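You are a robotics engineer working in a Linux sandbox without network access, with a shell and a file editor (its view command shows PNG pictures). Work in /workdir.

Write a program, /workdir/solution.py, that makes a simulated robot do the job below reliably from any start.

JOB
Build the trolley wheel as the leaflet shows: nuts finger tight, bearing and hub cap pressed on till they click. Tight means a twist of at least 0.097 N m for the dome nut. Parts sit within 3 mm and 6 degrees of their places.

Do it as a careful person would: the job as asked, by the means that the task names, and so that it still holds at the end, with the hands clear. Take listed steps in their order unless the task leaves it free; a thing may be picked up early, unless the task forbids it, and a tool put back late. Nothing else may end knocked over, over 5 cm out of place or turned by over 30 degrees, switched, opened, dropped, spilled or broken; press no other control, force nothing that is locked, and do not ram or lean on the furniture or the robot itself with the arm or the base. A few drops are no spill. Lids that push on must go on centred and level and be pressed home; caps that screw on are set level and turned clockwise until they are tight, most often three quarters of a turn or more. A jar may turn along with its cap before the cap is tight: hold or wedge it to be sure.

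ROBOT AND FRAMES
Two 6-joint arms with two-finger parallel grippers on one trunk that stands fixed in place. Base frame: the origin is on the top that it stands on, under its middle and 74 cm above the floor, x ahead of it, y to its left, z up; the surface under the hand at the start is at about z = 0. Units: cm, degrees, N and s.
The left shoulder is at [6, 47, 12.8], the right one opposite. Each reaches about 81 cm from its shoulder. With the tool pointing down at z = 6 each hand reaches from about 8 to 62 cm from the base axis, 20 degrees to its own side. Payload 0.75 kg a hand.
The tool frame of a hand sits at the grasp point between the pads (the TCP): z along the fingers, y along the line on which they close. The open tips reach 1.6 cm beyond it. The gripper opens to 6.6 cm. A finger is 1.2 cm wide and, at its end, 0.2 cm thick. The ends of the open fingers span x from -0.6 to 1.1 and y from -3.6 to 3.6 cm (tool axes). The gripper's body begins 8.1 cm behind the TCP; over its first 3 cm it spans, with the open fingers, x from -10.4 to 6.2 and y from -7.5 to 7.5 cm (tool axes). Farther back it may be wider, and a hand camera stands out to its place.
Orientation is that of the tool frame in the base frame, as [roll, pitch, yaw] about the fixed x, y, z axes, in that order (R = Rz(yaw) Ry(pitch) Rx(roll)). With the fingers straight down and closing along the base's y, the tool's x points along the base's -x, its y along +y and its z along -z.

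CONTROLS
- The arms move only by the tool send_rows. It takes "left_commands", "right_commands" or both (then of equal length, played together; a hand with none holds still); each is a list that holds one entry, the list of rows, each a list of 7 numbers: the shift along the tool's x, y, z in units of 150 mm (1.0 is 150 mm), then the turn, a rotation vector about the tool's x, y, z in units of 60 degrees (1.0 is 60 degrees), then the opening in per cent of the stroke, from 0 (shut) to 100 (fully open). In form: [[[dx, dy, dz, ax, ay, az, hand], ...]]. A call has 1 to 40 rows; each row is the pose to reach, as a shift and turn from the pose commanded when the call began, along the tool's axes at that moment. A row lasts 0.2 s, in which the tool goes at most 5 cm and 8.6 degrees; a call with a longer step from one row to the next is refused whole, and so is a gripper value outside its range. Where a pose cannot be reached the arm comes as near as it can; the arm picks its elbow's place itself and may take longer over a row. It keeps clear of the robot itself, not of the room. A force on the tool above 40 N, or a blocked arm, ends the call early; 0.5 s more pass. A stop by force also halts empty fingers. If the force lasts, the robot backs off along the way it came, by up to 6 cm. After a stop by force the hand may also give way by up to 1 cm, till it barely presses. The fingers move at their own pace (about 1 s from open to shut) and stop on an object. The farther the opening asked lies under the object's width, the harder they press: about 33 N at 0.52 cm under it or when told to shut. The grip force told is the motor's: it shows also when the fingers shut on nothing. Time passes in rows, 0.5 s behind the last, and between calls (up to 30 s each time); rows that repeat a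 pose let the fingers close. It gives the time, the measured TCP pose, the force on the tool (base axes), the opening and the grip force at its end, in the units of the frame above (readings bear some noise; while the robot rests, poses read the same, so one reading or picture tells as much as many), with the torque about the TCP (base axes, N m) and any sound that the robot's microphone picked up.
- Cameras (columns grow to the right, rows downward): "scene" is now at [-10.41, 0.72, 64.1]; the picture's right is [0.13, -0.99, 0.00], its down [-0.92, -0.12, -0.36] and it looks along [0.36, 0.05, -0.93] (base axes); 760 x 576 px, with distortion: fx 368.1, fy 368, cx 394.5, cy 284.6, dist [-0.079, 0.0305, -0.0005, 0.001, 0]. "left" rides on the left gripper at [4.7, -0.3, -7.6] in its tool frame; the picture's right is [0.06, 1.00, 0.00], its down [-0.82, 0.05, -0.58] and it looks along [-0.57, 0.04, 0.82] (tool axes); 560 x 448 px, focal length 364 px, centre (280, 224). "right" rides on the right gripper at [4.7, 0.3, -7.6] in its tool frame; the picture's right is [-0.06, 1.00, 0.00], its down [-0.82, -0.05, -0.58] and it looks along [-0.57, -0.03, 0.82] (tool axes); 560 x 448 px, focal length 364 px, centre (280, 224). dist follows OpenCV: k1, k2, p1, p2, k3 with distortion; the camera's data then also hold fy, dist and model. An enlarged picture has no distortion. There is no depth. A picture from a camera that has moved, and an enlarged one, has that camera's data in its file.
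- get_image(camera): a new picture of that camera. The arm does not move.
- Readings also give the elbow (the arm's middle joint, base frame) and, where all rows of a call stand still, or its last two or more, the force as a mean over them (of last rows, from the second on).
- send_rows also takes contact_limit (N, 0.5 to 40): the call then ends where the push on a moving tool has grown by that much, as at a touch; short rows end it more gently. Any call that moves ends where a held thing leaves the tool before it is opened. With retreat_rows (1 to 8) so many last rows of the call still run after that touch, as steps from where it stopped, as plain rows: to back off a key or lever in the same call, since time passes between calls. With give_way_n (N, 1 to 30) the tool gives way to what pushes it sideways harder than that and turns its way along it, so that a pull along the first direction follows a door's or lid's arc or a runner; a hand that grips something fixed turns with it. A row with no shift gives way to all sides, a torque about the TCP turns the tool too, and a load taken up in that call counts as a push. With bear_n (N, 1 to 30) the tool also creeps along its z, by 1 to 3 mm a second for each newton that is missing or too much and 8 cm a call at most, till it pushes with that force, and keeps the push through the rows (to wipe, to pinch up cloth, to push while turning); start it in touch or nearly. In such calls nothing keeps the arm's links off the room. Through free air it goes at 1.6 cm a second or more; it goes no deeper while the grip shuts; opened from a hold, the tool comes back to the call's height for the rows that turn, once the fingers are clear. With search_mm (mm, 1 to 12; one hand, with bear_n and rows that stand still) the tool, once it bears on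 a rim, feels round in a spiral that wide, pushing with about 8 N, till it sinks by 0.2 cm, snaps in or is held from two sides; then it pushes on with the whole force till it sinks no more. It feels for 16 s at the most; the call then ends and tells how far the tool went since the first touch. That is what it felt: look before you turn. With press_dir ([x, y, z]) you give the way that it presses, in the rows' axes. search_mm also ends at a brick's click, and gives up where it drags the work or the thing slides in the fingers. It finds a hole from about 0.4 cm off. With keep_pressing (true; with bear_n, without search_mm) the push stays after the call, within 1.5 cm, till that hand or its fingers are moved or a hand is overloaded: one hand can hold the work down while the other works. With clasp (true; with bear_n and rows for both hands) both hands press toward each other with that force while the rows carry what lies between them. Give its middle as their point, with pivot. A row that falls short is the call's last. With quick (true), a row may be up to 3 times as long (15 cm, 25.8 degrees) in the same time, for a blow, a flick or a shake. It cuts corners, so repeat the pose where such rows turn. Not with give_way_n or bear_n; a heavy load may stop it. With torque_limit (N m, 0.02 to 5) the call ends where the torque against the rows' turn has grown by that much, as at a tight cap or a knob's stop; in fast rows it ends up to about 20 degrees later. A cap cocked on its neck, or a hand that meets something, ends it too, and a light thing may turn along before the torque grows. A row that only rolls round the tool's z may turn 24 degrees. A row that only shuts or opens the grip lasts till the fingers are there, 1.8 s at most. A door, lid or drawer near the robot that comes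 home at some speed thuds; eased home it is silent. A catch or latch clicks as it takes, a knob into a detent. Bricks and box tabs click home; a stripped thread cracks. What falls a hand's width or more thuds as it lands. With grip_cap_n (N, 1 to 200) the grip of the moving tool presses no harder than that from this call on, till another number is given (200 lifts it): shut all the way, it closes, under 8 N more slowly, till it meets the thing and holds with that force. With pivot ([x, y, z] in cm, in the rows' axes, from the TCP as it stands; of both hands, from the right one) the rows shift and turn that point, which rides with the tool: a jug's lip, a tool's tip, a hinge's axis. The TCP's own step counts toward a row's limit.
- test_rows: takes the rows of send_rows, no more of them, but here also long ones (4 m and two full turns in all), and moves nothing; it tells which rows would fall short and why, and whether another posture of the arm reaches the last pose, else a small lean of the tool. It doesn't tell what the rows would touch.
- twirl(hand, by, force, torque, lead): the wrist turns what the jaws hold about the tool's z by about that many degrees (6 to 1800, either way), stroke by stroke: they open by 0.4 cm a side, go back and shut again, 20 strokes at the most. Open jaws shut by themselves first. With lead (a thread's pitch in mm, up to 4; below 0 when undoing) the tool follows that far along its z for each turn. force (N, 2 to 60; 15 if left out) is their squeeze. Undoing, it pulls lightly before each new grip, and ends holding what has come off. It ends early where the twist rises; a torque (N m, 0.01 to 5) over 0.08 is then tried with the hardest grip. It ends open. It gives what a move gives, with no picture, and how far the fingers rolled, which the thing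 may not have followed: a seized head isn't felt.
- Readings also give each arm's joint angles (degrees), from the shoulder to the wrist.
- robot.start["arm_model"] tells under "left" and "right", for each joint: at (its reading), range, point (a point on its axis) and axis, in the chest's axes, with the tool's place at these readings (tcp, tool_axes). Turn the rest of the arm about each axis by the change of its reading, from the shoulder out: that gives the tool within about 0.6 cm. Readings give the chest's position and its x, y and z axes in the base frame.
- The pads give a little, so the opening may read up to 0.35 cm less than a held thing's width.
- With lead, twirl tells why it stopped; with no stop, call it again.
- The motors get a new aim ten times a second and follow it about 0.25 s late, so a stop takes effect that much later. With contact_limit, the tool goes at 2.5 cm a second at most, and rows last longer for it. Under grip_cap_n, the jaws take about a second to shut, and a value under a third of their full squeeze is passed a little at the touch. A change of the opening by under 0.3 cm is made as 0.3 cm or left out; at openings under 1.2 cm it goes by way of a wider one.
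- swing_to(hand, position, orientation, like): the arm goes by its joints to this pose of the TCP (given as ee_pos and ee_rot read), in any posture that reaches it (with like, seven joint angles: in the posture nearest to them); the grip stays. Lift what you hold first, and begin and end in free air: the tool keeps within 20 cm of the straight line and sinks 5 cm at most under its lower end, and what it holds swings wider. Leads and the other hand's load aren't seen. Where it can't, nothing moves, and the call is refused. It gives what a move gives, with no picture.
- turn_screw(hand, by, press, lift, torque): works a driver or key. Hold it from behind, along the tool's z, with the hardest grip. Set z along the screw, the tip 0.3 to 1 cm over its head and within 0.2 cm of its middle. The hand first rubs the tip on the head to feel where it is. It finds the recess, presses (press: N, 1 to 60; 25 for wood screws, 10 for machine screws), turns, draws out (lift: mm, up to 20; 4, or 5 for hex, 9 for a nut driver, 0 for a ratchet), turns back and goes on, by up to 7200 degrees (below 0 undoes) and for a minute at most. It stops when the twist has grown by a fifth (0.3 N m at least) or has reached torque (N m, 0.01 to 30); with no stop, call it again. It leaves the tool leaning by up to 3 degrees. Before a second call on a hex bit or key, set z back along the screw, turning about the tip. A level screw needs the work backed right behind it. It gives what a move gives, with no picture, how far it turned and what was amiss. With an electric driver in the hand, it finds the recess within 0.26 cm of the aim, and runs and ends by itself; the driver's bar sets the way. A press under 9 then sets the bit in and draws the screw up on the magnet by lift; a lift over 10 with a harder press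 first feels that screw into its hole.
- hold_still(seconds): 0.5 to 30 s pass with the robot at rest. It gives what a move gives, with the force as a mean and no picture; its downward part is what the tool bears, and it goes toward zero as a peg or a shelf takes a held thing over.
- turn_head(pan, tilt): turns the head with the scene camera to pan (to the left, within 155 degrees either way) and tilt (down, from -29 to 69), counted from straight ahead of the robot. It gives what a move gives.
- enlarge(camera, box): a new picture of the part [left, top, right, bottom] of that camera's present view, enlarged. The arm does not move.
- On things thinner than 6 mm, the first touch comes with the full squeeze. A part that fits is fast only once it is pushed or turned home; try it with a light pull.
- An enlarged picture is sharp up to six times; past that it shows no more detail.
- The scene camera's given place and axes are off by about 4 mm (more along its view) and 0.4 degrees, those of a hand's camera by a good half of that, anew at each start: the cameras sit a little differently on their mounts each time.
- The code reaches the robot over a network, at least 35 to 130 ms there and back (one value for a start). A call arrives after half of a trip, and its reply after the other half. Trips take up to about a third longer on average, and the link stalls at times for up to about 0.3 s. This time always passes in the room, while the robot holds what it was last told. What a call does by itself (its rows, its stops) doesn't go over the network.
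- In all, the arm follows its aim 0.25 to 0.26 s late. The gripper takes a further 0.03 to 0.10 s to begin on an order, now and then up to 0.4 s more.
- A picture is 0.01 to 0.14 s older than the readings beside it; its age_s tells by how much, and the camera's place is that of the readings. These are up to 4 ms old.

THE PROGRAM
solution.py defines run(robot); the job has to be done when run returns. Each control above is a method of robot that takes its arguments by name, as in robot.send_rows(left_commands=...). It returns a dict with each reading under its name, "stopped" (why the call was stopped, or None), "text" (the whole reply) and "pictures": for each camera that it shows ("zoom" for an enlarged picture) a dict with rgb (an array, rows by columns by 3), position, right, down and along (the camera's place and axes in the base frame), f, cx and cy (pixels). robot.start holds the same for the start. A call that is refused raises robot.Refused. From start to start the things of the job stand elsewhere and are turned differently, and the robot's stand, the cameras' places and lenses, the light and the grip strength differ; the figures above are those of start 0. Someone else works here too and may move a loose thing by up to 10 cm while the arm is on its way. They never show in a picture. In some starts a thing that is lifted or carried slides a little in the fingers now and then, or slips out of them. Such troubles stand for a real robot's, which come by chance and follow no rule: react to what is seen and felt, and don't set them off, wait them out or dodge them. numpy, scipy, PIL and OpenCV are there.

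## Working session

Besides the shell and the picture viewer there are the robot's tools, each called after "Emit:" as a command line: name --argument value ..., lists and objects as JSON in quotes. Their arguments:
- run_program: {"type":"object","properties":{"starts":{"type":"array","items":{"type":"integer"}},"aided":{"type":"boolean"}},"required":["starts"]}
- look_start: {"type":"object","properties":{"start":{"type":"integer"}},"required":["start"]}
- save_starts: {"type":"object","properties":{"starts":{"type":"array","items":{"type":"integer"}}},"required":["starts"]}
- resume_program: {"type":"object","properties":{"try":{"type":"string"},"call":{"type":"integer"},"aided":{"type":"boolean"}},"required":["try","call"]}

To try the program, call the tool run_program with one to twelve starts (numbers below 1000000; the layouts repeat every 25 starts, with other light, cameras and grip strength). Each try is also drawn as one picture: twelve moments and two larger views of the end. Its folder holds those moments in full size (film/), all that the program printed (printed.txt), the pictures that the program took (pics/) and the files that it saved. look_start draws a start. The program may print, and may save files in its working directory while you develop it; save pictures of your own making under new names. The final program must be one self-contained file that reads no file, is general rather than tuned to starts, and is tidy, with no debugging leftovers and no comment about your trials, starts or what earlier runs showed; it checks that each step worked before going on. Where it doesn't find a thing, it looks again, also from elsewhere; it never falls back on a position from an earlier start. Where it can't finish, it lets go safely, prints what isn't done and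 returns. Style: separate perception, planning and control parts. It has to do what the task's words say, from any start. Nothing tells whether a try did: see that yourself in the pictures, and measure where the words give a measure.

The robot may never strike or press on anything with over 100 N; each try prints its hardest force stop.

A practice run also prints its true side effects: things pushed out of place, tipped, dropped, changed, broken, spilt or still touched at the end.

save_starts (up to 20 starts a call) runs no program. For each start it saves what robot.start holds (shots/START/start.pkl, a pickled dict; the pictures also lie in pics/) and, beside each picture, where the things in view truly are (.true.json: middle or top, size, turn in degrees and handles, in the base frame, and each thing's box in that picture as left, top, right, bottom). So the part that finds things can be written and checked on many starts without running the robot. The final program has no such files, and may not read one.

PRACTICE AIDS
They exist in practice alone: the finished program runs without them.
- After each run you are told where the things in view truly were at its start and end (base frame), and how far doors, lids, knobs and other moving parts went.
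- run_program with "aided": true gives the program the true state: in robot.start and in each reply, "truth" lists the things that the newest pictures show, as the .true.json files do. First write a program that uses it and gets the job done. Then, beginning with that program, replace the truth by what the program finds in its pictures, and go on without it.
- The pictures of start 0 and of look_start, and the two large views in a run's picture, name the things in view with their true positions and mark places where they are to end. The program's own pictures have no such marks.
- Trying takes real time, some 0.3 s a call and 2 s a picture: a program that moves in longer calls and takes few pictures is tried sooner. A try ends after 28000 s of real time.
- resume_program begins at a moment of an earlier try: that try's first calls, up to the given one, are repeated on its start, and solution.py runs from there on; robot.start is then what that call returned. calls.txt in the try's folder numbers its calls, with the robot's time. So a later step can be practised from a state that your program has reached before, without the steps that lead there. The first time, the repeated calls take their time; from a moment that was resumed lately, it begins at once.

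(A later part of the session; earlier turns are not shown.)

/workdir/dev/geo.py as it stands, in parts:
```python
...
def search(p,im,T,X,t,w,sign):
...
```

```bash
cd /workdir && wc -l src/*.py && cat src/k_build.py
```

```text
   124 src/a_base.py
   241 src/b_edges.py
   224 src/c_parts.py
   143 src/d_find.py
   100 src/e_hand.py
    53 src/f_kin.py
   347 src/g_arm.py
    30 src/h_room.py
   390 src/j_bench.py
   489 src/k_build.py
  2141 total
# ======================================================================================
# Planning: the steps of the leaflet
# ======================================================================================
PITCH = 0.125                                  # of the studs' thread
THREAD_START = 5.87                            # where a nut's underside rests before it is turned
RUN_PRESS, TIGHT_PRESS = 6.0, 12.0             # keep the hand on the nut, and the wheel from turning along
FIRST_TURN, TIGHT_STEP = 30.0, 12.0
OFF_STUD = 0.27                                # a nut that shows this far from the stud's axis is not on it
TIGHT_LAG = 0.75                               # degrees that the wrist gives under 0.15 N m
NUT_OPENING = 2.0
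FINGERTIPS = np.array([PAD, 0, TIP])
HUB_FACINGS = [(0, facing) for facing in range(45, 360, 90)]
PRESS_OPENINGS = {TUBE: 0.9, BEARING: 1.5, CAP: 2.2}
ATTEMPTS = 6


def sits_right(part, aside, above):
    """Whether a pose, taken from a part's seat, is centred, low and level."""
    return part is not None and np.linalg.norm(part[:2, 3]) < aside and part[2, 3] < above and tilt_of(part) < 3


class Builder(Bench):
    def build(self):
        """Takes the leaflet's steps in order, as far as they succeed."""
        steps = [("finding the parts", self.prepare), ("the studded half", self.make_room), ("the tyre", self.fit_tyre),
                 ("the outer half", self.fit_outer_half), ("the dome nuts", self.fit_nut),
                 ("the spacer tube", self.fit_tube), ("the bearing", lambda: self.fit_pressed(BEARING)),
                 ("the hub cap", lambda: self.fit_pressed(CAP))]
        try:
            while steps:
                note("=====", steps[0][0])
                self.attempt(steps[0][1])
                if steps[0][1] != self.fit_nut or sum(self.nuts.values()) == len(STUD_PLACES):
                    steps.pop(0)
            print("The wheel is built.")
        except Failure as failure:
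            print("Stopped: %s. Not done: %s." % (failure, ", ".join(name for name, _ in steps)))
        try:
            self.attempt(self.clear_hands)
        except Failure as failure:
            print("The hands could not be parked: %s." % failure)
            if self.load:
                self.load.arm.let_go()

    def attempt(self, step):
        """Runs a step; after a failure it clears the hands and starts the step afresh."""
        self.shunned, failure = [], None
        for _ in range(ATTEMPTS):
            self.tried = []
            try:
                if failure:
                    self.clear_hands()
                if isinstance(failure, WheelLost):
                    self.find_wheel()
                return step()
            except (Failure, self.robot.Refused) as error:
                note("FAILURE", error)
                failure = error
                self.shunned += self.tried[-1:]
        raise Failure(failure)

    def prepare(self):
        self.find_wheel()
        for arm in sorted(self.arms, key=lambda arm: arm.reach(self.wheel[:3, 3])):
            self.calibrate(arm)
        self.survey()

    def make_room(self):
        """Shifts the studded half a little if the tyre would meet the mast or a loose part, or be out of reach."""
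        here, posts = self.wheel[:3, 3] * [1, 1, 0], self.obstacles(self.wheel[:3, 3])

        def cost(shift):
            cramped = 11.0 - clearance((here + shift)[None], posts)
            too_far = max(arm.reach(here + shift) for arm in self.arms) - 59.0
            return np.linalg.norm(shift) + 5 * max(0.0, cramped) + 5 * max(0.0, too_far)

        shifts = [distance * direction(angle) for distance in (0, 1.5, 2.5, 3.5) for angle in range(0, 360, 15)]
        shift = min(shifts, key=cost)
        if np.linalg.norm(shift) > 0:
            arm = self.arm_for(here)
            self.look_over_wheel(arm)
            self.grab(arm, STUDDED, self.wheel)
            self.wheel = pose(shift) @ self.wheel
            self.set_down(self.wheel, 0.0)

    # ---- the large parts, guided by the other hand's camera ----
    def watch(self, eye):
        """Places a hand so that it sees the wheel from the side, clear of the other hand."""
        target = apply(self.wheel, 4 * UP)
        facing = eye.bearing(target)
        views = [((38 - distance) / 4 + (pitch + 20) / 20, eye.viewpoint(target, facing, distance, pitch, angle))
                 for distance in (38, 34, 30) for pitch, angle in ((-20, 27), (-5, 40))]
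        eye.travel(self.choose(eye, views, FULL_OPENING, 20)[0], 20, opening=FULL_OPENING)

    def carry_watched(self, hover, offset, tolerance):
        """Brings the load to `hover` above the table, centred on the wheel and turned by `offset` and some
        quarter turns against it. Gives the tool's pose for that."""
        load = self.load
        arm, kind, eye = load.arm, load.kind, self.other(load.arm)
        self.watch(eye)
        self.sight_wheel(eye)
        goal = self.wheel[:3, 3] + hover * UP
        yaws = yaw_of(self.wheel) + offset + np.arange(0, 360, 90)
        options = [(0, standing(goal + 2 * UP, yaw) @ inverse(load.held)) for yaw in yaws]
        tool, = self.choose(arm, options, 0, carry_height(kind), leaving=goal)
        arm.travel(tool, carry_height(kind))
        expected, spread = load.pose, 3.0
        for _ in range(5):
            fit = locate(eye.look_at(apply(expected, 2.5 * UP), kind.radius + spread), kind, expected, spread, 8.0)
            if fit is None or not arm.holds(kind.width):
                raise Failure("the %s does not show in the hand" % kind.name)
            expected, spread = standing(goal, nearest_yaw(yaw_of(self.wheel), yaw_of(fit.pose), kind.symmetry)), 1.0
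            miss = difference(expected, fit.pose)
            tool = pose(load.pose[:3, 3] + miss[:3], turn(miss[3:]) @ load.pose[:3, :3]) @ inverse(load.held)
            note("watched", miss[:3], np.degrees(miss[3:]))
            if np.linalg.norm(miss[:2]) < tolerance and abs(miss[2]) < 0.4 and np.linalg.norm(miss[3:]) < tolerance / 4:
                break
            arm.settle(tool, tolerance, 1.0, 3)
        return tool

    def seating_of(self, kind, eye):
        """A large part's pose in the wheel's frame, as seen by the hand that has measured the wheel from there."""
        fit = locate(eye.look_at(apply(self.wheel, 2.5 * UP), kind.radius + 1.0), kind, self.wheel, 1.0, 8.0)
        note("seated", kind.name, fit and (inverse(self.wheel) @ fit.pose)[:3, 2:].T, [(t["centre"], t["tilt"]) for t in self.robot.truth or [] if "rim" in t["name"] or "tyre" in t["name"]])
        return None if fit is None else inverse(self.wheel) @ fit.pose

    def press_down(self, spot):
        """Bears down with the shut fingertips on a `spot` in the wheel's frame."""
        arm = self.arm_for(apply(self.wheel, spot))
        self.look_over_wheel(arm)
        point = apply(self.wheel, spot)
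        facings = arm.bearing(point) + np.arange(-90, 91, 30)
        options = [(0, pointing_down(point, facing) @ pose(-FINGERTIPS)) for facing in facings]
        tool, = self.choose(arm, options, 0, 12, 1.5, self.wheel[:3, 3])
        arm.travel(raised(tool, 1.5), 12, opening=0)
        arm.move(tool, 0.4, free=False)
        for force in (8, 12, 16, 16, 16):
            arm.bear(tool, force)
        arm.bear(tool)
        arm.lift(5.0, free=False)
        self.park(arm)

    def lay_tyre(self):
        load = self.fetch(TYRE)
        arm = load.arm
        seat = raised(self.carry_watched(6.0, 45 - heading(inverse(load.held)[:3, 3]), 0.15), -5.55)
        arm.move(seat, 0.4, free=False)
        note("tyre down", difference(arm.tool, seat))
        if arm.tool[2, 3] - seat[2, 3] > 1.5:
            raise Failure("the tyre does not go down over the studded half")
        self.stage, self.loose[TYRE] = TYRED, 0
        self.release(7.0)

    def fit_tyre(self):
        if self.loose[TYRE]:
            self.lay_tyre()
        for _ in range(3):
            eye = self.witness
            self.park(self.other(eye))
            self.watch(eye)
            self.sight_wheel(eye)
            tyre = self.seating_of(TYRE, eye)
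            if sits_right(tyre, 0.6, 0.6):
                return
            if tyre is None or np.linalg.norm(tyre[:2, 3]) > 1.5:
                break
            self.press_down(apply(tyre, TYRE_WALL * direction(heading(-tyre[:3, 2])) + TYRE.height * UP))
        self.stage, self.loose[TYRE], self.spots[TYRE] = STUDDED, 1, [self.wheel[:3, 3].copy()]
        raise Failure("the tyre does not sit right")

    def fit_outer_half(self):
        arm = self.fetch(OUTER).arm
        seat = raised(self.carry_watched(STUD_TOP + 0.5, 0, 0.06), RIM_FACE - STUD_TOP - 0.5)
        for height in (2.6, 1.0, 0.0):
            arm.move(raised(seat, height), 0.25, free=False)
            note("outer down", height, difference(arm.tool, raised(seat, height)), arm.reply[arm.side + "_force"])
            if arm.tool[2, 3] - seat[2, 3] > height + 0.25:
                arm.seek(6, 0.3)
                note("searched", difference(arm.tool, seat))
                break
        if arm.tool[2, 3] - seat[2, 3] > 0.6:
            raise Failure("the outer half does not go down over the studs")
        self.load = None
        arm.grip(OUTER.width + 1.0)
        arm.back_off(4)
        self.park(arm)
        if not sits_right(self.seating_of(JOINED, self.other(arm)), 1.2, 0.45):
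            self.spots[OUTER] = [apply(self.wheel, (RIM_FACE + 0.5) * UP)]
            raise Failure("the outer half does not sit right")
        self.stage, self.loose[OUTER], self.witness = JOINED, 0, arm

    # ---- the small parts, guided by the carrying hand's camera ----
    def check_load(self):
        """Measures how a small part sits in the fingers. One that has slid far has to be gripped anew."""
        load = self.load
        if load is None:
            return
        arm, expected = load.arm, load.arm.tool @ load.gripped
        fit = locate_held(arm.look_at(apply(expected, load.kind.height / 2 * UP), 2.6), load.kind, expected)
        if fit is None or not arm.holds(load.kind.width):
            raise Failure("the %s does not show in the fingers" % load.kind.name)
        load.held = inverse(arm.tool) @ fit.pose
        slide, allowed = difference(load.held, load.gripped), 0.25 if load.kind is NUT else 0.45
        if np.linalg.norm(slide[:3]) > allowed or np.linalg.norm(slide[3:]) > np.radians(4):
            raise Failure("the %s has slid in the fingers" % load.kind.name)

    def measure_wheel_closely(self, arm):
        """Refines the wheel's pose from what shows of it beside the fingers."""
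        picture = self.wheel_picture(arm, apply(self.wheel, FLANGE_TOP * UP), 7)
        fit = refine(picture, JOINED, self.wheel)
        if fit is None:
            raise WheelLost("the wheel does not show beside the fingers")
        self.wheel = upright(fit.pose, STUD_TOP)

    def hover(self, arm, spot, facings, tolerance, point=None, opening=0):
        """Brings the load's underside, or else a `point` of the tool, to a `spot` in the wheel's frame. `facings`
        are (cost, facing), also in the wheel's frame. Gives the tool's pose."""

        def tool_for(facing):
            return self.wheel @ pointing_down(spot, facing) @ pose(-(self.load.held[:3, 3] if point is None else point))

        options = [(cost, tool_for(facing), facing) for cost, facing in facings]
        height = options[0][1][2, 3] - spot[2] + CARRY
        _, facing = self.choose(arm, options, max(opening, 2.0), height, 0, self.wheel[:3, 3])
        view = arm.viewpoint(apply(self.wheel, FLANGE_TOP * UP), yaw_of(self.wheel) + facing, 20, angle=18)
        arm.travel(raised(view, max(0.0, height - view[2, 3])), height, opening=opening)
        self.check_load()
        self.sight_wheel(arm)
        if self.moved:
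            raise Failure("the wheel has been moved")
        arm.travel(raised(tool_for(facing), 1.5), 0)
        for allowed in tolerance + 0.015 * np.arange(7):
            arm.settle(tool_for(facing), 0.7 * allowed, 1.2, 3)
            self.measure_wheel_closely(arm)
            self.check_load()
            miss = difference(tool_for(facing), arm.tool)
            note("hover miss", miss[:3], np.degrees(miss[3:]), self.load and true_miss(self.robot, self.load.kind, spot))
            if np.linalg.norm(miss[:2]) < allowed:
                return tool_for(facing)
        raise Failure("the %s hand does not come to rest over the wheel" % arm.side)

    def find_on_wheel(self, kind, seat, most):
        """The pose, from its `seat` in the wheel's frame, of a small part that stands up to `most` over it.
        None if it shows there from no side."""
        arm, middle = self.witness, seat + (TOPS[kind][1] + most / 2) * UP
        self.park(self.other(arm))
        for twist in (0, 60, -60):
            self.view(arm, apply(self.wheel, middle), 17, twist, 12, 30)
            self.sight_wheel(arm)
            part = locate_over_seat(arm.look_at(apply(self.wheel, middle), 2.5), kind, self.wheel @ pose(seat), most)
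            if part is not None:
                return inverse(self.wheel @ pose(seat)) @ part
        return None

    def nut_height(self, stud):
        """How far the nut on a stud stands over the flange; None if there is none."""
        nut = self.find_on_wheel(NUT, STUD_PLACES[stud] + FLANGE_TOP * UP, 0.8)
        return None if nut is None else nut[2, 3]

    def count_nuts(self):
        """Finds which studs carry a nut, if the wheel has been moved, and so maybe turned, before all are tight."""
        if self.moved and self.nuts and sum(self.nuts.values()) < len(STUD_PLACES):
            studs = [stud for stud in range(len(STUD_PLACES)) if self.nut_height(stud) is not None]
            if len(studs) > len(self.nuts):
                raise Failure("the nuts on the wheel cannot be made out")
            self.nuts = dict.fromkeys(studs, all(self.nuts.values()))
            self.loose[NUT] = len(STUD_PLACES) - len(studs)
        self.moved = False

    def roll_window(self, arm):
        """The range of the hand's roll, in degrees, over which it can turn where it is."""
        ends = []
        for way in (-1, 1):
            for end in way * np.arange(152, -150, -30):
                path = [arm.tool @ pose(rotation=turn_z(angle)) for angle in np.linspace(0, end - arm.rolled, 30)]
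                if crowding(path[-1], 0, MAST_POSTS) < 1.5 and arm.can_follow(path, arm.opening):
                    break
            ends.append(float(end))
        if ends[1] - ends[0] < 120:
            raise Failure("the hand has no room to turn the nut")
        return ends

    def regrip(self, arm, anchor, low, height):
        """Opens, turns back by as many flats as there is room for, and shuts on a nut that stands `height` over
        the flange. Gives the wrist's lag when it turns freely."""
        arm.bear(anchor)
        arm.grip(NUT_OPENING)
        lag = arm.roll(anchor, -60 * ((arm.rolled - low + 2) // 60), 20)
        for _ in range(3):
            miss = arm.tool[2, 3] - TIP - (self.wheel[2, 3] + FLANGE_TOP + height + 0.35)
            note("regrip", miss, difference(arm.tool, anchor)[:2], lag)
            if abs(miss) < 0.17:
                break
            arm.settle(raised(arm.over(anchor), -miss), 0.06, 0.8, 2)
        arm.grip(0)
        if not arm.holds(NUT.width):
            raise Failure("the nut is not between the fingers")
        return lag

    def run_down(self, arm, anchor, window, height):
        """Turns a nut down by `height`, stroke by stroke."""
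        while height > 0.005:
            if window[1] - arm.rolled < 30:
                self.regrip(arm, anchor, window[0], height)
            stroke = min(window[1] - arm.rolled, 360 * height / PITCH)
            arm.roll(anchor, stroke, 20, RUN_PRESS)
            height -= PITCH * stroke / 360
            note("stroke", round(stroke), height, arm.tool[2, 3] - TIP - self.wheel[2, 3] - FLANGE_TOP, arm.width, true_nut(self.robot, anchor))

    def tighten(self, arm, anchor, window, most):
        """Turns a nut on in short steps, by `most` degrees at most, till it resists: till its corners start to
        prise the fingers apart, which takes about 0.2 N m, or the wrist keeps lagging."""
        for step in range(int(most / TIGHT_STEP)):
            tips = arm.tool[2, 3] - TIP - self.wheel[2, 3] - FLANGE_TOP
            if step == 0 or window[1] - arm.rolled < TIGHT_STEP or tips < 0.03:
                free_lag = max(0.35, self.regrip(arm, anchor, window[0], 0.0))
                narrowest, strained = arm.width, 0
            lag = arm.roll(anchor, TIGHT_STEP, 6, TIGHT_PRESS)
            narrowest, strained = min(narrowest, arm.width), strained + 1 if lag > free_lag + TIGHT_LAG else 0
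            note("step", lag, tips, arm.width, arm.reply[arm.side + "_grip_force"], true_nut(self.robot, anchor))
            if arm.width > narrowest + 0.015 or strained == 3:
                return
        raise Failure("the nut does not get tight")

    def start_nut(self, stud, facings):
        """Sets a nut on a stud and gives it a first small turn. Gives the arm, the tool's pose on the stud's axis
        and the nut's way to go. If that fails, the nut is turned back first, for it may have caught the thread."""
        arm, turned = self.fetch(NUT).arm, 0.0
        try:
            tool = raised(self.hover(arm, STUD_PLACES[stud] + (THREAD_START + 0.6) * UP, facings, 0.07), -0.7)
            arm.move(tool, 0.15, free=False)
            note("nut down", difference(arm.tool, tool), arm.rolled, true_nut(self.robot, tool))
            tool, turned = tool @ pose(self.load.held[:3, 3] * [1, 1, 0]), np.clip(168 - arm.rolled, 1, FIRST_TURN)
            arm.roll(tool, turned, 10, RUN_PRESS)
            self.measure_wheel_closely(arm)
            self.check_load()
            note("nut started", self.load.pose[:3, 3] - apply(self.wheel, STUD_PLACES[stud]), true_nut(self.robot, tool))
            if flat_distance(self.load.pose[:3, 3], apply(self.wheel, STUD_PLACES[stud])) > OFF_STUD:
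                raise Failure("the nut has not gone onto its stud")
        except Failure:
            for back, rise in ((turned + 10, 0.0), (35, 2.5)):
                arm.move(raised(arm.tool, rise) @ pose(rotation=turn_z(max(-back, -168 - arm.rolled))), free=False)
                note("turned back", true_nut(self.robot, arm.tool))
            raise
        self.load, self.nuts[stud] = None, False
        self.loose[NUT] -= 1
        return arm, tool, THREAD_START - FLANGE_TOP - PITCH * turned / 360

    def resume_nut(self, stud, facings):
        """Takes hold of a nut that is on a stud already. Gives the same as start_nut."""
        arm, height = self.witness, self.nut_height(stud)
        if height is None:
            del self.nuts[stud]
            self.loose[NUT] += 1
            raise Failure("the nut has come off its stud")
        spot = STUD_PLACES[stud] + (FLANGE_TOP + max(height, 0) + NUT.tips + 1.8) * UP
        tool = raised(self.hover(arm, spot, facings, 0.1, TIP * UP, NUT_OPENING), -1.75)
        arm.move(tool, 0.3, free=False)
        arm.grip(0)
        if not arm.holds(NUT.width):
            raise Failure("the nut is not between the fingers")
        return arm, tool, height - 0.15

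    def fit_nut(self):
        """Tightens a nut that is not yet tight, or else puts on the next one, crosswise."""
        if not self.nuts:
            self.look_over_wheel(self.witness)
        self.count_nuts()
        stud = min((stud for stud in (0, 2, 1, 3) if not self.nuts.get(stud)), key=lambda stud: stud not in self.nuts)
        facings = [(abs(aside) / 90, 90 * stud + aside) for aside in range(-180, 180, 15)]
        resumed = stud in self.nuts
        arm, tool, height = (self.resume_nut if resumed else self.start_nut)(stud, facings)
        window = self.roll_window(arm)
        self.run_down(arm, tool, window, height)
        self.tighten(arm, tool, window, 900 if resumed else 300)
        arm.bear(tool)
        arm.grip(NUT_OPENING)
        arm.lift(3.0, free=False)
        height = self.nut_height(stud)
        note(true_nut(self.robot, tool))
        if height is None or height > 0.25:
            raise Failure("the nut is not down on the flange")
        self.nuts[stud] = True

    def press_home(self, kind, part):
        """Presses a part on the hub down with both fingertips, ever harder till it clicks. Of a cocked one, a
        finger meets the high side first."""
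        arm, top = self.witness, SEATS[kind] + part[2, 3] + kind.height
        spot = max(top + np.linalg.norm(part[:2, 2]), BOSS_TOP) + 0.4
        facings = [(abs(direction(facing) @ part[:3, 2]) * 20, facing) for _, facing in HUB_FACINGS]
        tool = self.hover(arm, spot * UP, facings, 0.12, FINGERTIPS, PRESS_OPENINGS[kind])
        arm.lift(top - spot - 0.1, 0.3, free=False)
        force, most = 6.0, 24.0 if kind is TUBE else 50.0
        while force < most and (kind is TUBE or not self.clicked()):
            before = arm.tool[2, 3]
            reply = arm.bear(tool, force)
            note("press", force, arm.tool[2, 3] - TIP - self.wheel[2, 3], reply[arm.side + "_force"], true_miss(self.robot, kind, UP * 0))
            force += 10 if reply["stopped"] else 1 if before - arm.tool[2, 3] > 0.15 else 4
        arm.bear(tool)
        arm.lift(3.0, free=False)

    def find_on_hub(self, kind):
        part = self.find_on_wheel(kind, SEATS[kind] * UP, 2.5 if kind is TUBE else 1.2)
        note(true_miss(self.robot, kind, UP * 0))
        if part is None:
            self.loose[kind] = 1
            raise Failure("the %s is not on the hub" % kind.name)
        return part

    def insert_tube(self):
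        arm = self.fetch(TUBE).arm
        tool = self.hover(arm, (POCKET_FLOOR + 0.35) * UP, HUB_FACINGS, 0.07)
        for depth in (1.0, POCKET_FLOOR + 0.35 + TUBE.tips - BOSS_TOP - 0.25):
            arm.move(raised(tool, -depth), 0.2, free=False)
            note("tube down", difference(arm.tool, raised(tool, -depth)), true_miss(self.robot, TUBE, UP * 0))
            if arm.tool[2, 3] - tool[2, 3] + depth > 0.35:
                arm.seek(5, 0.3)
                break
        if arm.tool[2, 3] - tool[2, 3] > -1.0:
            raise Failure("the spacer tube does not go into the hub")
        self.load, self.loose[TUBE] = None, 0
        arm.grip(TUBE.width + 0.9)
        arm.back_off(3)

    def fit_tube(self):
        self.count_nuts()
        if self.loose[TUBE]:
            self.insert_tube()
        tube = self.find_on_hub(TUBE)
        if tube[2, 3] > 0.3:
            self.press_home(TUBE, tube)
            if self.find_on_hub(TUBE)[2, 3] > 0.4:
                raise Failure("the spacer tube is not down in the hub")

    def set_on_hub(self, kind):
        """Sets the bearing or the cap on the hub and starts it in with a light push."""
        for arm in self.arms:
            arm.clicked = False
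        arm, self.just_set_on = self.fetch(kind).arm, True
        tool = self.hover(arm, (BOSS_TOP + 0.3) * UP, HUB_FACINGS, 0.12 if kind is CAP else 0.07)
        arm.move(raised(tool, -0.6), 0.15, free=False)
        note("set on", difference(arm.tool, tool), true_miss(self.robot, kind, UP * 0))
        for force in (4, 8):
            arm.bear(tool, force)
            note("started", difference(arm.tool, tool), true_miss(self.robot, kind, UP * 0))
        arm.bear(tool)
        self.loose[kind] = 0
        self.release(3.0)

    def take_bearing_off(self, part):
        """Lifts a cocked bearing off the hub, by the ends of the line that it has tipped about."""
        arm, facings = self.witness, [(0, heading(part[:3, 2]) + way) for way in (0, 180)]
        tool = raised(self.hover(arm, (BOSS_TOP + 1.3) * UP, facings, 0.1, FINGERTIPS, BEARING.width + 0.45), -1.35)
        arm.move(tool, 0.3, free=False)
        arm.bear(tool)
        arm.grip(0)
        note("taken off", difference(arm.tool, tool), arm.width, true_miss(self.robot, BEARING, UP * 0))
        if not arm.holds(BEARING.width):
            raise Failure("the fingers missed the bearing")
        self.load = Load(arm, BEARING, inverse(arm.tool) @ self.wheel @ raised(part, SEATS[BEARING]))
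        self.loose[BEARING] = 1
        arm.lift(3.0, 0.5, free=False)

    def clicked(self):
        return any(arm.clicked for arm in self.arms)

    def fit_pressed(self, kind):
        self.count_nuts()
        if self.loose[kind]:
            self.set_on_hub(kind)
        part = self.find_on_hub(kind)
        lies_loose, self.just_set_on = self.just_set_on, False
        if kind is BEARING and lies_loose and tilt_of(part) > 8:
            self.take_bearing_off(part)
            raise Failure("the bearing lay cocked on the hub")
        for _ in range(2):
            if part[2, 3] > 0.2 or not self.clicked():
                self.press_home(kind, part)
                part = self.find_on_hub(kind)
        if part[2, 3] > 0.2 or tilt_of(part) > 4:
            raise Failure("the %s is not down on its seat" % kind.name)
        if not self.clicked():
            print("The %s is down on its seat, but no click was heard." % kind.name)


def run(robot):
    Builder(robot).build()
```

```bash
cd /workdir && cat > /tmp/a58.py <<'E'
import re,glob,numpy as np
rows=[]
for f in sorted(glob.glob('runs/058_*/notes.txt')):
    for l in open(f):
        if 'nut started' in l:
            m=re.search(r"nut started \[([^\]]*)\] \('nut', \[([^\]]*)\], (\d+)",l)
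            if not m: print(f,l); continue
            o=np.array(m.group(1).split(),float); t=np.array(m.group(2).split(','),float)
            rows.append((np.linalg.norm(o[:2]),o[2],t[2],int(m.group(3)),f[-13:-10],l[:6]))
rows.sort()
for r in rows[-14:]: print(r)
a=np.array([r[:4] for r in rows]);print(len(a),np.percentile(a[:,0],[50,90,99]),np.unique(a[:,2],return_counts=True), a[:,1].mean(), a[:,1].std())
E
python3 /tmp/a58.py; grep "FAILURE" runs/058_*/notes.txt | grep -v "not gone onto" | cut -c1-160; cat dev/x19.py
```

```text
(np.float64(0.0806225774829855), np.float64(5.83), np.float64(6.7), 0, '326', '[307] ')
(np.float64(0.08246211251235322), np.float64(5.84), np.float64(6.7), 0, '334', '[504] ')
(np.float64(0.08485281374238571), np.float64(5.78), np.float64(6.7), 0, '326', '[216] ')
(np.float64(0.08544003745317531), np.float64(5.79), np.float64(6.7), 0, '326', '[248] ')
(np.float64(0.09219544457292887), np.float64(5.72), np.float64(6.7), 0, '326', '[540] ')
(np.float64(0.09433981132056604), np.float64(5.78), np.float64(6.7), 0, '326', '[488] ')
(np.float64(0.09433981132056604), np.float64(5.85), np.float64(6.7), 0, '329', '[447] ')
(np.float64(0.10198039027185571), np.float64(5.73), np.float64(6.7), 0, '326', '[425] ')
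(np.float64(0.11), np.float64(5.81), np.float64(6.7), 0, '334', '[566] ')
(np.float64(0.11180339887498948), np.float64(5.77), np.float64(6.7), 0, '326', '[507] ')
(np.float64(0.1118033988749895), np.float64(5.81), np.float64(6.7), 0, '326', '[284] ')
(np.float64(0.12041594578792295), np.float64(5.78), np.float64(6.7), 0, '326', '[265] ')
(np.float64(0.14866068747318506), np.float64(5.81), np.float64(6.7), 0, '329', '[182] ')
(np.float64(0.30413812651491096), np.float64(5.68), np.float64(6.7), 0, '310', '[540] ')
79 [0.04472136 0.09433981 0.18286572] (array([6.7]), array([79])) 5.862278481012657 0.0639807994752344
runs/058_start203/notes.txt:[99] FAILURE the outer half is no longer where it was
runs/058_start203/notes.txt:[172] FAILURE the dome nut is no longer where it was
runs/058_start203/notes.txt:[387] FAILURE the dome nut has slid in the fingers
runs/058_start203/notes.txt:[587] FAILURE the dome nut has slid in the fingers
runs/058_start310/notes.txt:[157] FAILURE the wheel has been moved
runs/058_start310/notes.txt:[246] FAILURE the dome nut has slid in the fingers
runs/058_start310/notes.txt:[425] FAILURE the dome nut has slid in the fingers
runs/058_start310/notes.txt:[547] FAILURE the dome nut has slid in the fingers
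runs/058_start310/notes.txt:[674] FAILURE the dome nut has slid in the fingers
runs/058_start326/notes.txt:[164] FAILURE the wheel has been moved
runs/058_start326/notes.txt:[373] FAILURE the dome nut has slid in the fingers
runs/058_start329/notes.txt:[131] FAILURE the dome nut is no longer where it was
runs/058_start329/notes.txt:[215] FAILURE the dome nut has slid in the fingers
runs/058_start329/notes.txt:[358] FAILURE the dome nut has slid in the fingers
runs/058_start333/notes.txt:[144] FAILURE the wheel has been moved
runs/058_start334/notes.txt:[171] FAILURE the wheel has been moved
runs/058_start334/notes.txt:[219] FAILURE the dome nut has slid in the fingers
runs/058_start334/notes.txt:[396] FAILURE the dome nut has slid in the fingers
def experiment(robot):
    global OFF_STUD
    b=Builder(robot)
    for s in (b.prepare,b.make_room,b.fit_tyre,b.fit_outer_half): note('=====',s.__name__); b.attempt(s)
    b.look_over_wheel(b.witness)
    fetch=b.fetch; b.fetch=lambda kind: b.load or fetch(kind)
    OFF_STUD=-1
    for k in range(16):
        stud=k%4; facings = [(abs(aside) / 90, 90 * stud + aside) for aside in range(-180, 180, 15)]
        try: b.start_nut(stud,facings)
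        except Failure as e:
            note('FAILURE',e)
            if 'not gone onto' not in str(e):
                b.clear_hands(); b.look_over_wheel(b.witness); b.moved=False
    del b.fetch
    b.clear_hands()
```

```bash
cd /workdir && cat src/j_bench.py
```

```text
# ======================================================================================
# Planning: looking for parts, picking them up and setting them down
# ======================================================================================
PAD = 0.3            # the middle of the finger pads lies this far along the tool's x
TYRE_WALL = 7.42     # radius of the middle of the tyre's wall
CARRY = 8.0          # height of a carried part's underside
TYRE_SAG = 3.0       # how far the tyre's free side may hang down
RIGHTING = 38        # the pitch at which to grip a lying part, so that the hand clears the table once it stands
LOOKOUTS = [(18, 23), (4, 22), (28, 38), (22, 14), (12, 36)]


def upright(frame, height=0.0):
    """A pose stood upright about the point at `height` on its axis."""
    return standing(apply(frame, height * UP) - height * UP, yaw_of(frame))


def nearest_yaw(yaw, wanted, symmetry):
    return wanted + wrap(yaw - wanted, symmetry) if symmetry else wanted


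def grasp_of(kind, part, facing, pitch=0.0, side=0, short=0.0):
    """The tool's pose for gripping a part. The tyre is taken by its wall, on the tool's one `side`.
    Pitched fingers have their lowest corner near the part's middle, or stay `short` of it."""
    tool = pointing_down(part[:3, 3] + kind.tips * UP + short * np.sign(pitch) * direction(facing), facing, pitch)
    return tool @ pose([0.35 * np.sign(pitch) - PAD * (pitch != 0 or kind is not NUT), side * TYRE_WALL, -TIP])


def opening_for(kind):
    return min(FULL_OPENING, kind.width + (0.7 if kind is STUDDED else 1.5))


def carry_height(kind):
    return CARRY + kind.tips + TIP + (TYRE_SAG if kind is TYRE else 0.0)


class Load:
    """A part in a hand. `held` is its pose in the tool's frame, `gripped` was that when the fingers shut."""

    def __init__(self, arm, kind, held):
        self.arm, self.kind, self.held, self.gripped = arm, kind, held, held

    @property
    def pose(self):
        return self.arm.tool @ self.held


class Bench:
    """What is known of the table, and the handling of the parts on it."""

    def __init__(self, robot):
        self.robot = robot
        self.arms = [Arm(robot, side) for side in ("left", "right")]
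        self.fixtures = MAST_POSTS + [(*arm.shoulder[:2], *post) for arm in self.arms for post in BASE_POSTS]
        self.loose = {TYRE: 1, OUTER: 1, CAP: 1, BEARING: 1, TUBE: 1, NUT: 4}
        self.spots = {kind: [] for kind in self.loose}
        self.block = []           # cylinders round the block that the tube has been taken off
        self.wheel = None
        self.witness = None       # the arm that has measured the wheel's pose
        self.stage = STUDDED      # what the wheel looks like by now
        self.nuts = {}            # stud -> whether the nut on it is tight
        self.moved = False        # whether the wheel has been moved since its nuts were counted
        self.just_set_on = False  # whether the part on the hub has been neither pressed home nor pulled at
        self.load = None
        self.tried = []           # the poses chosen in this step, and in its failed attempts
        self.shunned = []

    # ---- room ----
    def arm_for(self, position):
        arm = min(self.arms, key=lambda arm: arm.reach(position))
        self.park(self.other(arm))
        return arm

    def other(self, arm):
        return self.arms[1 - self.arms.index(arm)]

    def park(self, arm):
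        home = pointing_down(arm.shoulder * [1, 1, 0] + [24, 0, 22], 0)
        if np.linalg.norm(difference(home, arm.tool)[:3]) > 3:
            if arm.plan(arm.route(home, 16)) is None:
                arm.move(pointing_down(arm.tool[:3, 3] + 2 * UP, facing_of(arm.tool)))
            arm.travel(home, 16)

    def obstacles(self, leaving=None):
        """Cylinders round all that stands on the table, but for the part at `leaving`."""
        things = [(kind, spot) for kind, spots in self.spots.items() for spot in spots]
        if self.wheel is not None:
            things.append((self.stage, self.wheel[:3, 3]))
        return self.fixtures + self.block + [post for kind, spot in things for post in kind.posts_at(spot, 0.4)
                                             if leaving is None or flat_distance(spot, leaving) > 1.5]

    def choose(self, arm, options, opening, height, rise=0.0, leaving=None):
        """The cheapest of the (cost, pose, ...) options that the hand can come down to from `rise` above,
        with some room to spare. A wrist that is twisted far or nearly straight costs more."""
        posts = self.obstacles(leaving)

        def cost(option):
            own_cost, tool = option[:2]
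            twist = abs(wrap(facing_of(tool) - arm.bearing(tool[:3, 3])))
            failed = sum(np.abs(difference(tool, other) * [1, 1, 1, 8, 8, 8]).max() < 1.5 for other in self.shunned)
            awkward = twist / 90 + 100 * (twist > 165) + max(0.0, 20 - arm.chain.wrist_bend(tool)) / 4
            return own_cost + awkward + failed + crowding(tool, opening, posts)

        for option in sorted(options, key=cost)[:50]:
            goal = option[1]
            spare = [pose(0.6 * direction(angle) + z * UP) @ goal for z in (1.5, -0.3) for angle in (0, 90, 180, 270)]
            if arm.can_follow(arm.route(raised(goal, rise), height), opening, spare):
                note("chose", cost(option), goal[:3, 3], wrap(facing_of(goal) - arm.bearing(goal[:3, 3])), tilt_of(goal))
                self.tried.append(goal)
                return option[1:]
        raise Failure("the %s hand has no room there" % arm.side)

    def free_spots(self, arm, kind, near):
        """(cost, place) for the nearest places where a part can be set down with room round it."""
        posts = self.obstacles()
        places = [place for place in TABLE if 5 < place[0] < 31 and abs(place[1]) < 47 and 24 < arm.reach(place) < 48
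                  and flat_distance(place, MAST) > 21]
        costs = [flat_distance(place, near) / 10 + 2 * max(0.0, kind.posts[0][0] + 3.5 - clearance(place[None], posts))
                 for place in places]
        return [(costs[k], places[k]) for k in np.argsort(costs)[:60]]

    # ---- looking ----
    def view(self, arm, target, distance, twist=0.0, height=14.0, angle=20.0):
        """Takes an empty hand to where its camera has a good view of a point."""
        facing = arm.bearing(target) + twist
        views = [(abs(pitch) / 20 + abs(aside) / 45, arm.viewpoint(target, facing + aside, distance, pitch, angle))
                 for aside in range(-90, 91, 30) for pitch in (0, -15, 15, -30)]
        arm.travel(self.choose(arm, views, FULL_OPENING, height)[0], height, opening=FULL_OPENING)

    def lookouts(self):
        """Yields picture takers that overlook the table: the scene camera, then the hands from several places."""
        for arm in self.arms:
            self.park(arm)
        yield lambda box=None: take_picture(self.robot, "scene", box)
        for x, y in LOOKOUTS:
            for arm in self.arms:
                target = np.array([x, y * np.sign(arm.shoulder[1]), 0])
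                self.park(self.other(arm))
                try:
                    self.view(arm, target, 43, height=18)
                except Failure:
                    continue
                yield arm.look

    def take_stock(self, look, sought=None):
        """Adds the loose parts that a camera shows to those that are known. A tube that is sought may be lying."""
        wanted = {kind: count for kind, count in {**self.loose, LYING_TUBE: 2 * (sought is TUBE)}.items() if count}
        posts = self.fixtures + self.stage.posts_at(self.wheel[:3, 3], 0.0)
        for kind, spots in spot_parts(look, wanted, posts).items():
            known = self.spots[kind.stood_up]
            known += [new for new in spots if all(flat_distance(old, new) > max(2.5, kind.radius) for old in known)]

    def survey(self):
        for look in self.lookouts():
            self.take_stock(look)
            if all(len(self.spots[kind]) >= count for kind, count in self.loose.items()):
                return

    def wheel_picture(self, arm, point, radius):
        """A picture round a point, with the nuts on the wheel and the part in the hand masked."""
        picture = arm.look_at(point, radius)
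        for stud in self.nuts:
            picture.hide_part(NUT, self.wheel @ pose(STUD_PLACES[stud] + FLANGE_TOP * UP))
        if not self.loose[CAP]:
            picture.hide_part(CAP, raised(self.wheel, SEATS[CAP]))
        if self.load and self.load.arm is arm and not self.load.kind.large:
            picture.hide_part(self.load.kind, self.load.pose)
        return picture

    def sight(self, arm, kind, guess, spread, again=False):
        """Measures a standing part with the hand's camera, which also refines the arm's calibration.
        `again` says that the arm has just seen the same part from elsewhere."""
        radius = kind.radius if kind is TYRE else min(kind.radius, 6)
        picture = self.wheel_picture(arm, apply(guess, kind.height / 2 * UP), radius + spread)
        fit = locate(picture, kind, guess, spread, 6.0 if kind.large else 0.3)
        if fit is None:
            return None
        if kind in LOOKALIKES:
            other, margin = LOOKALIKES[kind]
            rival = locate(picture, other, fit.pose, 0.8, 2.0 if kind.large else 0.3)
            if rival and rival.share + margin > fit.share:
                return None
        flat = bool(kind.large and kind.symmetry)
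        level = min((0.0, kind.level), key=lambda level: abs(fit.pose[2, 3] - level) + 0.6 * abs(guess[2, 3] - level))
        depth_error = 0.003 if flat else 0.03 if kind.stood_up in (NUT, TUBE) else 0.008
        level_fits = arm.calibration.learn(arm.angles, fit.place, level, depth_error, flat, again)
        camera = arm.tool @ arm.calibration.mount()
        seen = camera @ fit.place
        if level_fits and not kind.large:
            top = along_rays(apply(seen, kind.height * UP), camera[:3, 3], level + kind.height)
            seen[:3, 3] = top - kind.height * UP
        return seen

    def sight_wheel(self, arm, spread=3.0, again=False):
        """Measures the wheel, where it was last or else anywhere in the hand's view."""
        before, seen = self.wheel, self.sight(arm, self.stage, self.wheel, spread, again)
        if seen is None:
            points = [point for _, point in marks_in(arm.look(), self.stage.mark)]
            for point in sorted(points, key=lambda point: flat_distance(point, before[:3, 3])):
                self.wheel = standing(point * [1, 1, 0], yaw_of(self.wheel))
                seen = self.sight(arm, self.stage, self.wheel, 3.0)
                if seen is not None:
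                    break
            else:
                raise WheelLost("the wheel is not where it was")
        place, yaw = upright(seen, self.stage.mark.height)[:3, 3], nearest_yaw(yaw_of(seen), yaw_of(before), 90)
        self.wheel, self.witness = standing(place, yaw), arm
        self.moved |= flat_distance(place, before[:3, 3]) > 4 or abs(yaw - yaw_of(before)) > 15

    def look_over_wheel(self, arm):
        self.park(self.other(arm))
        self.view(arm, apply(self.wheel, 3 * UP), 24)
        self.sight_wheel(arm)

    def find_wheel(self):
        """Looks for the wheel all over the table."""
        yaw, self.moved = 0.0 if self.wheel is None else yaw_of(self.wheel), True
        for look in self.lookouts():
            spots = spot_parts(look, {self.stage: 2}, self.fixtures)[self.stage]
            for spot in sorted(spots, key=lambda spot: abs(spot[1])):
                self.wheel = standing(spot, yaw)
                arm = self.arm_for(spot)
                try:
                    self.view(arm, spot + 3 * UP, 26, height=18)
                    return self.sight_wheel(arm, 4.0)
                except Failure:
                    continue
        raise Failure("the %s was not found" % self.stage.name)

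    def calibrate(self, arm):
        """Two views of the wheel from different sides tell how the arm's readings are off."""
        self.park(self.other(arm))
        for distance, twist in ((24, 0), (20, 45 * np.sign(arm.shoulder[1]))):
            self.view(arm, apply(self.wheel, 3 * UP), distance, twist, 18)
            self.sight_wheel(arm, again=twist != 0)

    def inspect_spots(self, kind):
        """Takes a close look at the places where a kind of part was seen, till one is there."""
        while self.spots[kind]:
            spot = max(self.spots[kind], key=lambda spot: np.hypot(spot[0], spot[1]))
            arm = self.arm_for(spot)
            self.spots[kind] = [other for other in self.spots[kind] if other is not spot]
            try:
                self.view(arm, spot + kind.height / 2 * UP, 17 + kind.radius)
            except Failure:
                continue
            for shape in SHAPES.get(kind, [kind]):
                part = self.sight(arm, shape, standing(spot * [1, 1, not shape.lies]), 4.0)
                if part is not None:
                    self.spots[kind] = ([part[:3, 3]] + self.spots[kind])[:self.loose[kind]]
                    return arm, shape, upright(part)
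        return None

    def find(self, kind):
        """Gives the arm that has just seen a loose part, the kind as which it stands or lies there, and its pose."""
        found, lookouts = self.inspect_spots(kind), self.lookouts()
        while found is None:
            look = next(lookouts, None)
            if look is None:
                raise Failure("no %s was found" % kind.name)
            self.take_stock(look, kind)
            found = self.inspect_spots(kind)
        return found

    # ---- handling ----
    def grasps(self, arm, kind, part):
        """(cost, pose, facing, pitch, side, short) for the ways to grip a part. Beside the robot's own body the
        hand may have to come down short of it."""
        facings = all_round = arm.bearing(part[:3, 3]) + np.arange(0, 360, 20)
        if kind.lies:
            facings = yaw_of(part) + np.array([0, 180])
        elif kind is NUT:
            facings = yaw_of(part) + np.arange(0, 360, 60)
        elif kind is STUDDED:
            facings = yaw_of(part) + np.arange(45, 360, 90)
        ways = [(3 * (pitch != 0) + abs(pitch) / 30, facing, pitch, 0)
                for facing in facings for pitch in ((0,) if kind.large else (0, -15, 15, -30, 30))]
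        if kind.lies:
            ways += [(-3, yaw_of(part) + turned, RIGHTING, 0) for turned in range(0, 360, kind.symmetry)]
        if kind is LYING_NUT:
            ways += [(4 + abs(pitch) / 30, facing + 90, pitch, 0) for facing in facings for pitch in (0, -15, 15)]
        if kind.stood_up in (NUT, BEARING, CAP) and clearance(part[None, :3, 3], self.fixtures) < 5:
            ways += [(6 - abs(pitch) / 30, facing, pitch, 1.5) for facing in all_round for pitch in (-35, -20, 20, 35)]
        side = int(np.sign(arm.shoulder[1])) if kind is TYRE else 0
        return [(cost, grasp_of(kind, part, facing, pitch, side, short), facing, pitch, side, short)
                for cost, facing, pitch, short in ways]

    def grab(self, arm, kind, part):
        """Grips a part that the arm has seen, and lifts it a little."""
        opening, rise = opening_for(kind), max(3.5, kind.height - kind.tips + 2)
        options = self.grasps(arm, kind, part)
        grasp, facing, pitch, side, short = self.choose(arm, options, opening, 11, rise, part[:3, 3])
        arm.travel(raised(grasp, rise), 11, opening=FULL_OPENING if kind.large else opening + 1.0)
        seen = self.sight(arm, kind, part, 1.0, again=True)
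        if seen is None or flat_distance(seen[:3, 3], part[:3, 3]) > 1.0:
            raise Failure("the %s is no longer where it was" % kind.name)
        if kind is not TYRE:
            yaw = nearest_yaw(yaw_of(seen), yaw_of(part), kind.symmetry)
            facing += yaw - yaw_of(part)
            part = standing(seen[:3, 3], yaw if kind.large or kind is LYING_NUT else facing)
        grasp = grasp_of(kind, part, facing, pitch, side, short)
        arm.grip(opening)
        arm.settle(raised(grasp, rise - 2.5) if kind.large else grasp, 0.1 if kind.large else 0.06, 1.0)
        if kind.large:
            arm.move(grasp, 0.5)
        elif short:
            arm.creep(grasp_of(kind, part, facing, pitch))
        held = inverse(arm.tool) @ part
        held[1, 3] = -side * TYRE_WALL
        arm.grip(0)
        note("grabbed", kind.name, held[:3, 3], arm.width)
        if not arm.holds(kind.width):
            raise Failure("the fingers missed the %s" % kind.name)
        if kind is TUBE and part[2, 3] > TUBE.level / 2:
            self.block = [(*part[:2, 3], radius, -5.0, top) for radius, top in BLOCK_POSTS]
        if pitch == RIGHTING:
            kind, held = kind.stood_up, held @ pose([-kind.stood_up.height / 2, 0, kind.height / 2], turn_y(90))
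        self.load = Load(arm, kind, held)
        if kind is not STUDDED:
            spots = self.spots[kind.stood_up]
            spots[:] = [spot for spot in spots if flat_distance(spot, part[:3, 3]) > 1.5]
        if short:
            arm.back_off(4)
        else:
            arm.lift(1.0 if kind is STUDDED else 3.0, 0.5, free=False)
        return self.load

    def release(self, rise):
        arm, kind, self.load = self.load.arm, self.load.kind, None
        arm.grip(opening_for(kind) if kind.large else kind.width + 0.9)
        arm.lift(rise, free=False)

    def set_down(self, part, height):
        """Carries the load at a height to the pose `part` on the table, lowers it till it stands, and lets go."""
        arm, kind, tool = self.load.arm, self.load.kind, part @ inverse(self.load.held)
        arm.travel(raised(tool, 1.0 if kind is STUDDED else 1.0 + kind.height - kind.tips), height)
        arm.lower(raised(tool, -0.1), 12)
        self.release(kind.height - kind.tips + 2)

    def set_aside(self):
        """Sets the load down at a free place; a lying one so that it can be stood up from there. The hand
        goes across the arm's direction for a steep pitch, which would else straighten the wrist."""
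        arm, kind, tool = self.load.arm, self.load.kind, inverse(self.load.held)
        twists = (-120, -90, -60, 60, 90, 120) if kind.lies or tilt_of(tool) > RIGHTING else range(-60, 61, 30)
        posts, options = self.obstacles(), []
        for cost, spot in self.free_spots(arm, kind, self.load.pose[:3, 3]):
            for twist in twists:
                part = standing(spot, arm.bearing(spot) + twist - (0 if kind.lies else facing_of(tool)))
                next_grip = kind.lies * crowding(grasp_of(kind, part, yaw_of(part), RIGHTING), opening_for(kind), posts)
                options.append((cost + next_grip, part @ tool, part))
        _, part = self.choose(arm, options, opening_for(kind), carry_height(kind), 1.0)
        self.set_down(part, carry_height(kind))
        self.spots[kind.stood_up].append(part[:3, 3])

    def fetch(self, kind):
        """Picks up a part with the hand upright. One that lies or is hemmed in is first stood at a free place."""
        for _ in range(8):
            load = self.grab(*self.find(kind))
            if load.kind is kind and tilt_of(load.held) < 8:
                return load
            self.set_aside()
        raise Failure("the %s cannot be taken with the hand upright" % kind.name)

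    def miss_load(self):
        """Gives up a load that has left the fingers. One lost over its seat on the hub is sought there first."""
        load, self.load = self.load, None
        if load.kind in SEATS and flat_distance(load.pose[:3, 3], self.wheel[:3, 3]) < 3:
            self.loose[load.kind] = 0

    def clear_hands(self):
        """Sets down what is still held and parks the hands."""
        reply = self.robot.hold_still(seconds=0.5)
        for arm in self.arms:
            arm.read(reply)
        if self.load and not self.load.arm.holds(self.load.kind.width):
            self.miss_load()
        for arm in self.arms:
            if self.load is None or self.load.arm is not arm:
                arm.grip(min(FULL_OPENING, arm.width + 0.8))
            if arm.tool[2, 3] < 13:
                arm.back_off(4)
        if self.load:
            self.park(self.other(self.load.arm))
            if self.load.kind is STUDDED:
                self.set_down(self.wheel, 0.0)
            else:
                self.set_aside()
        for arm in self.arms:
            self.park(arm)
```

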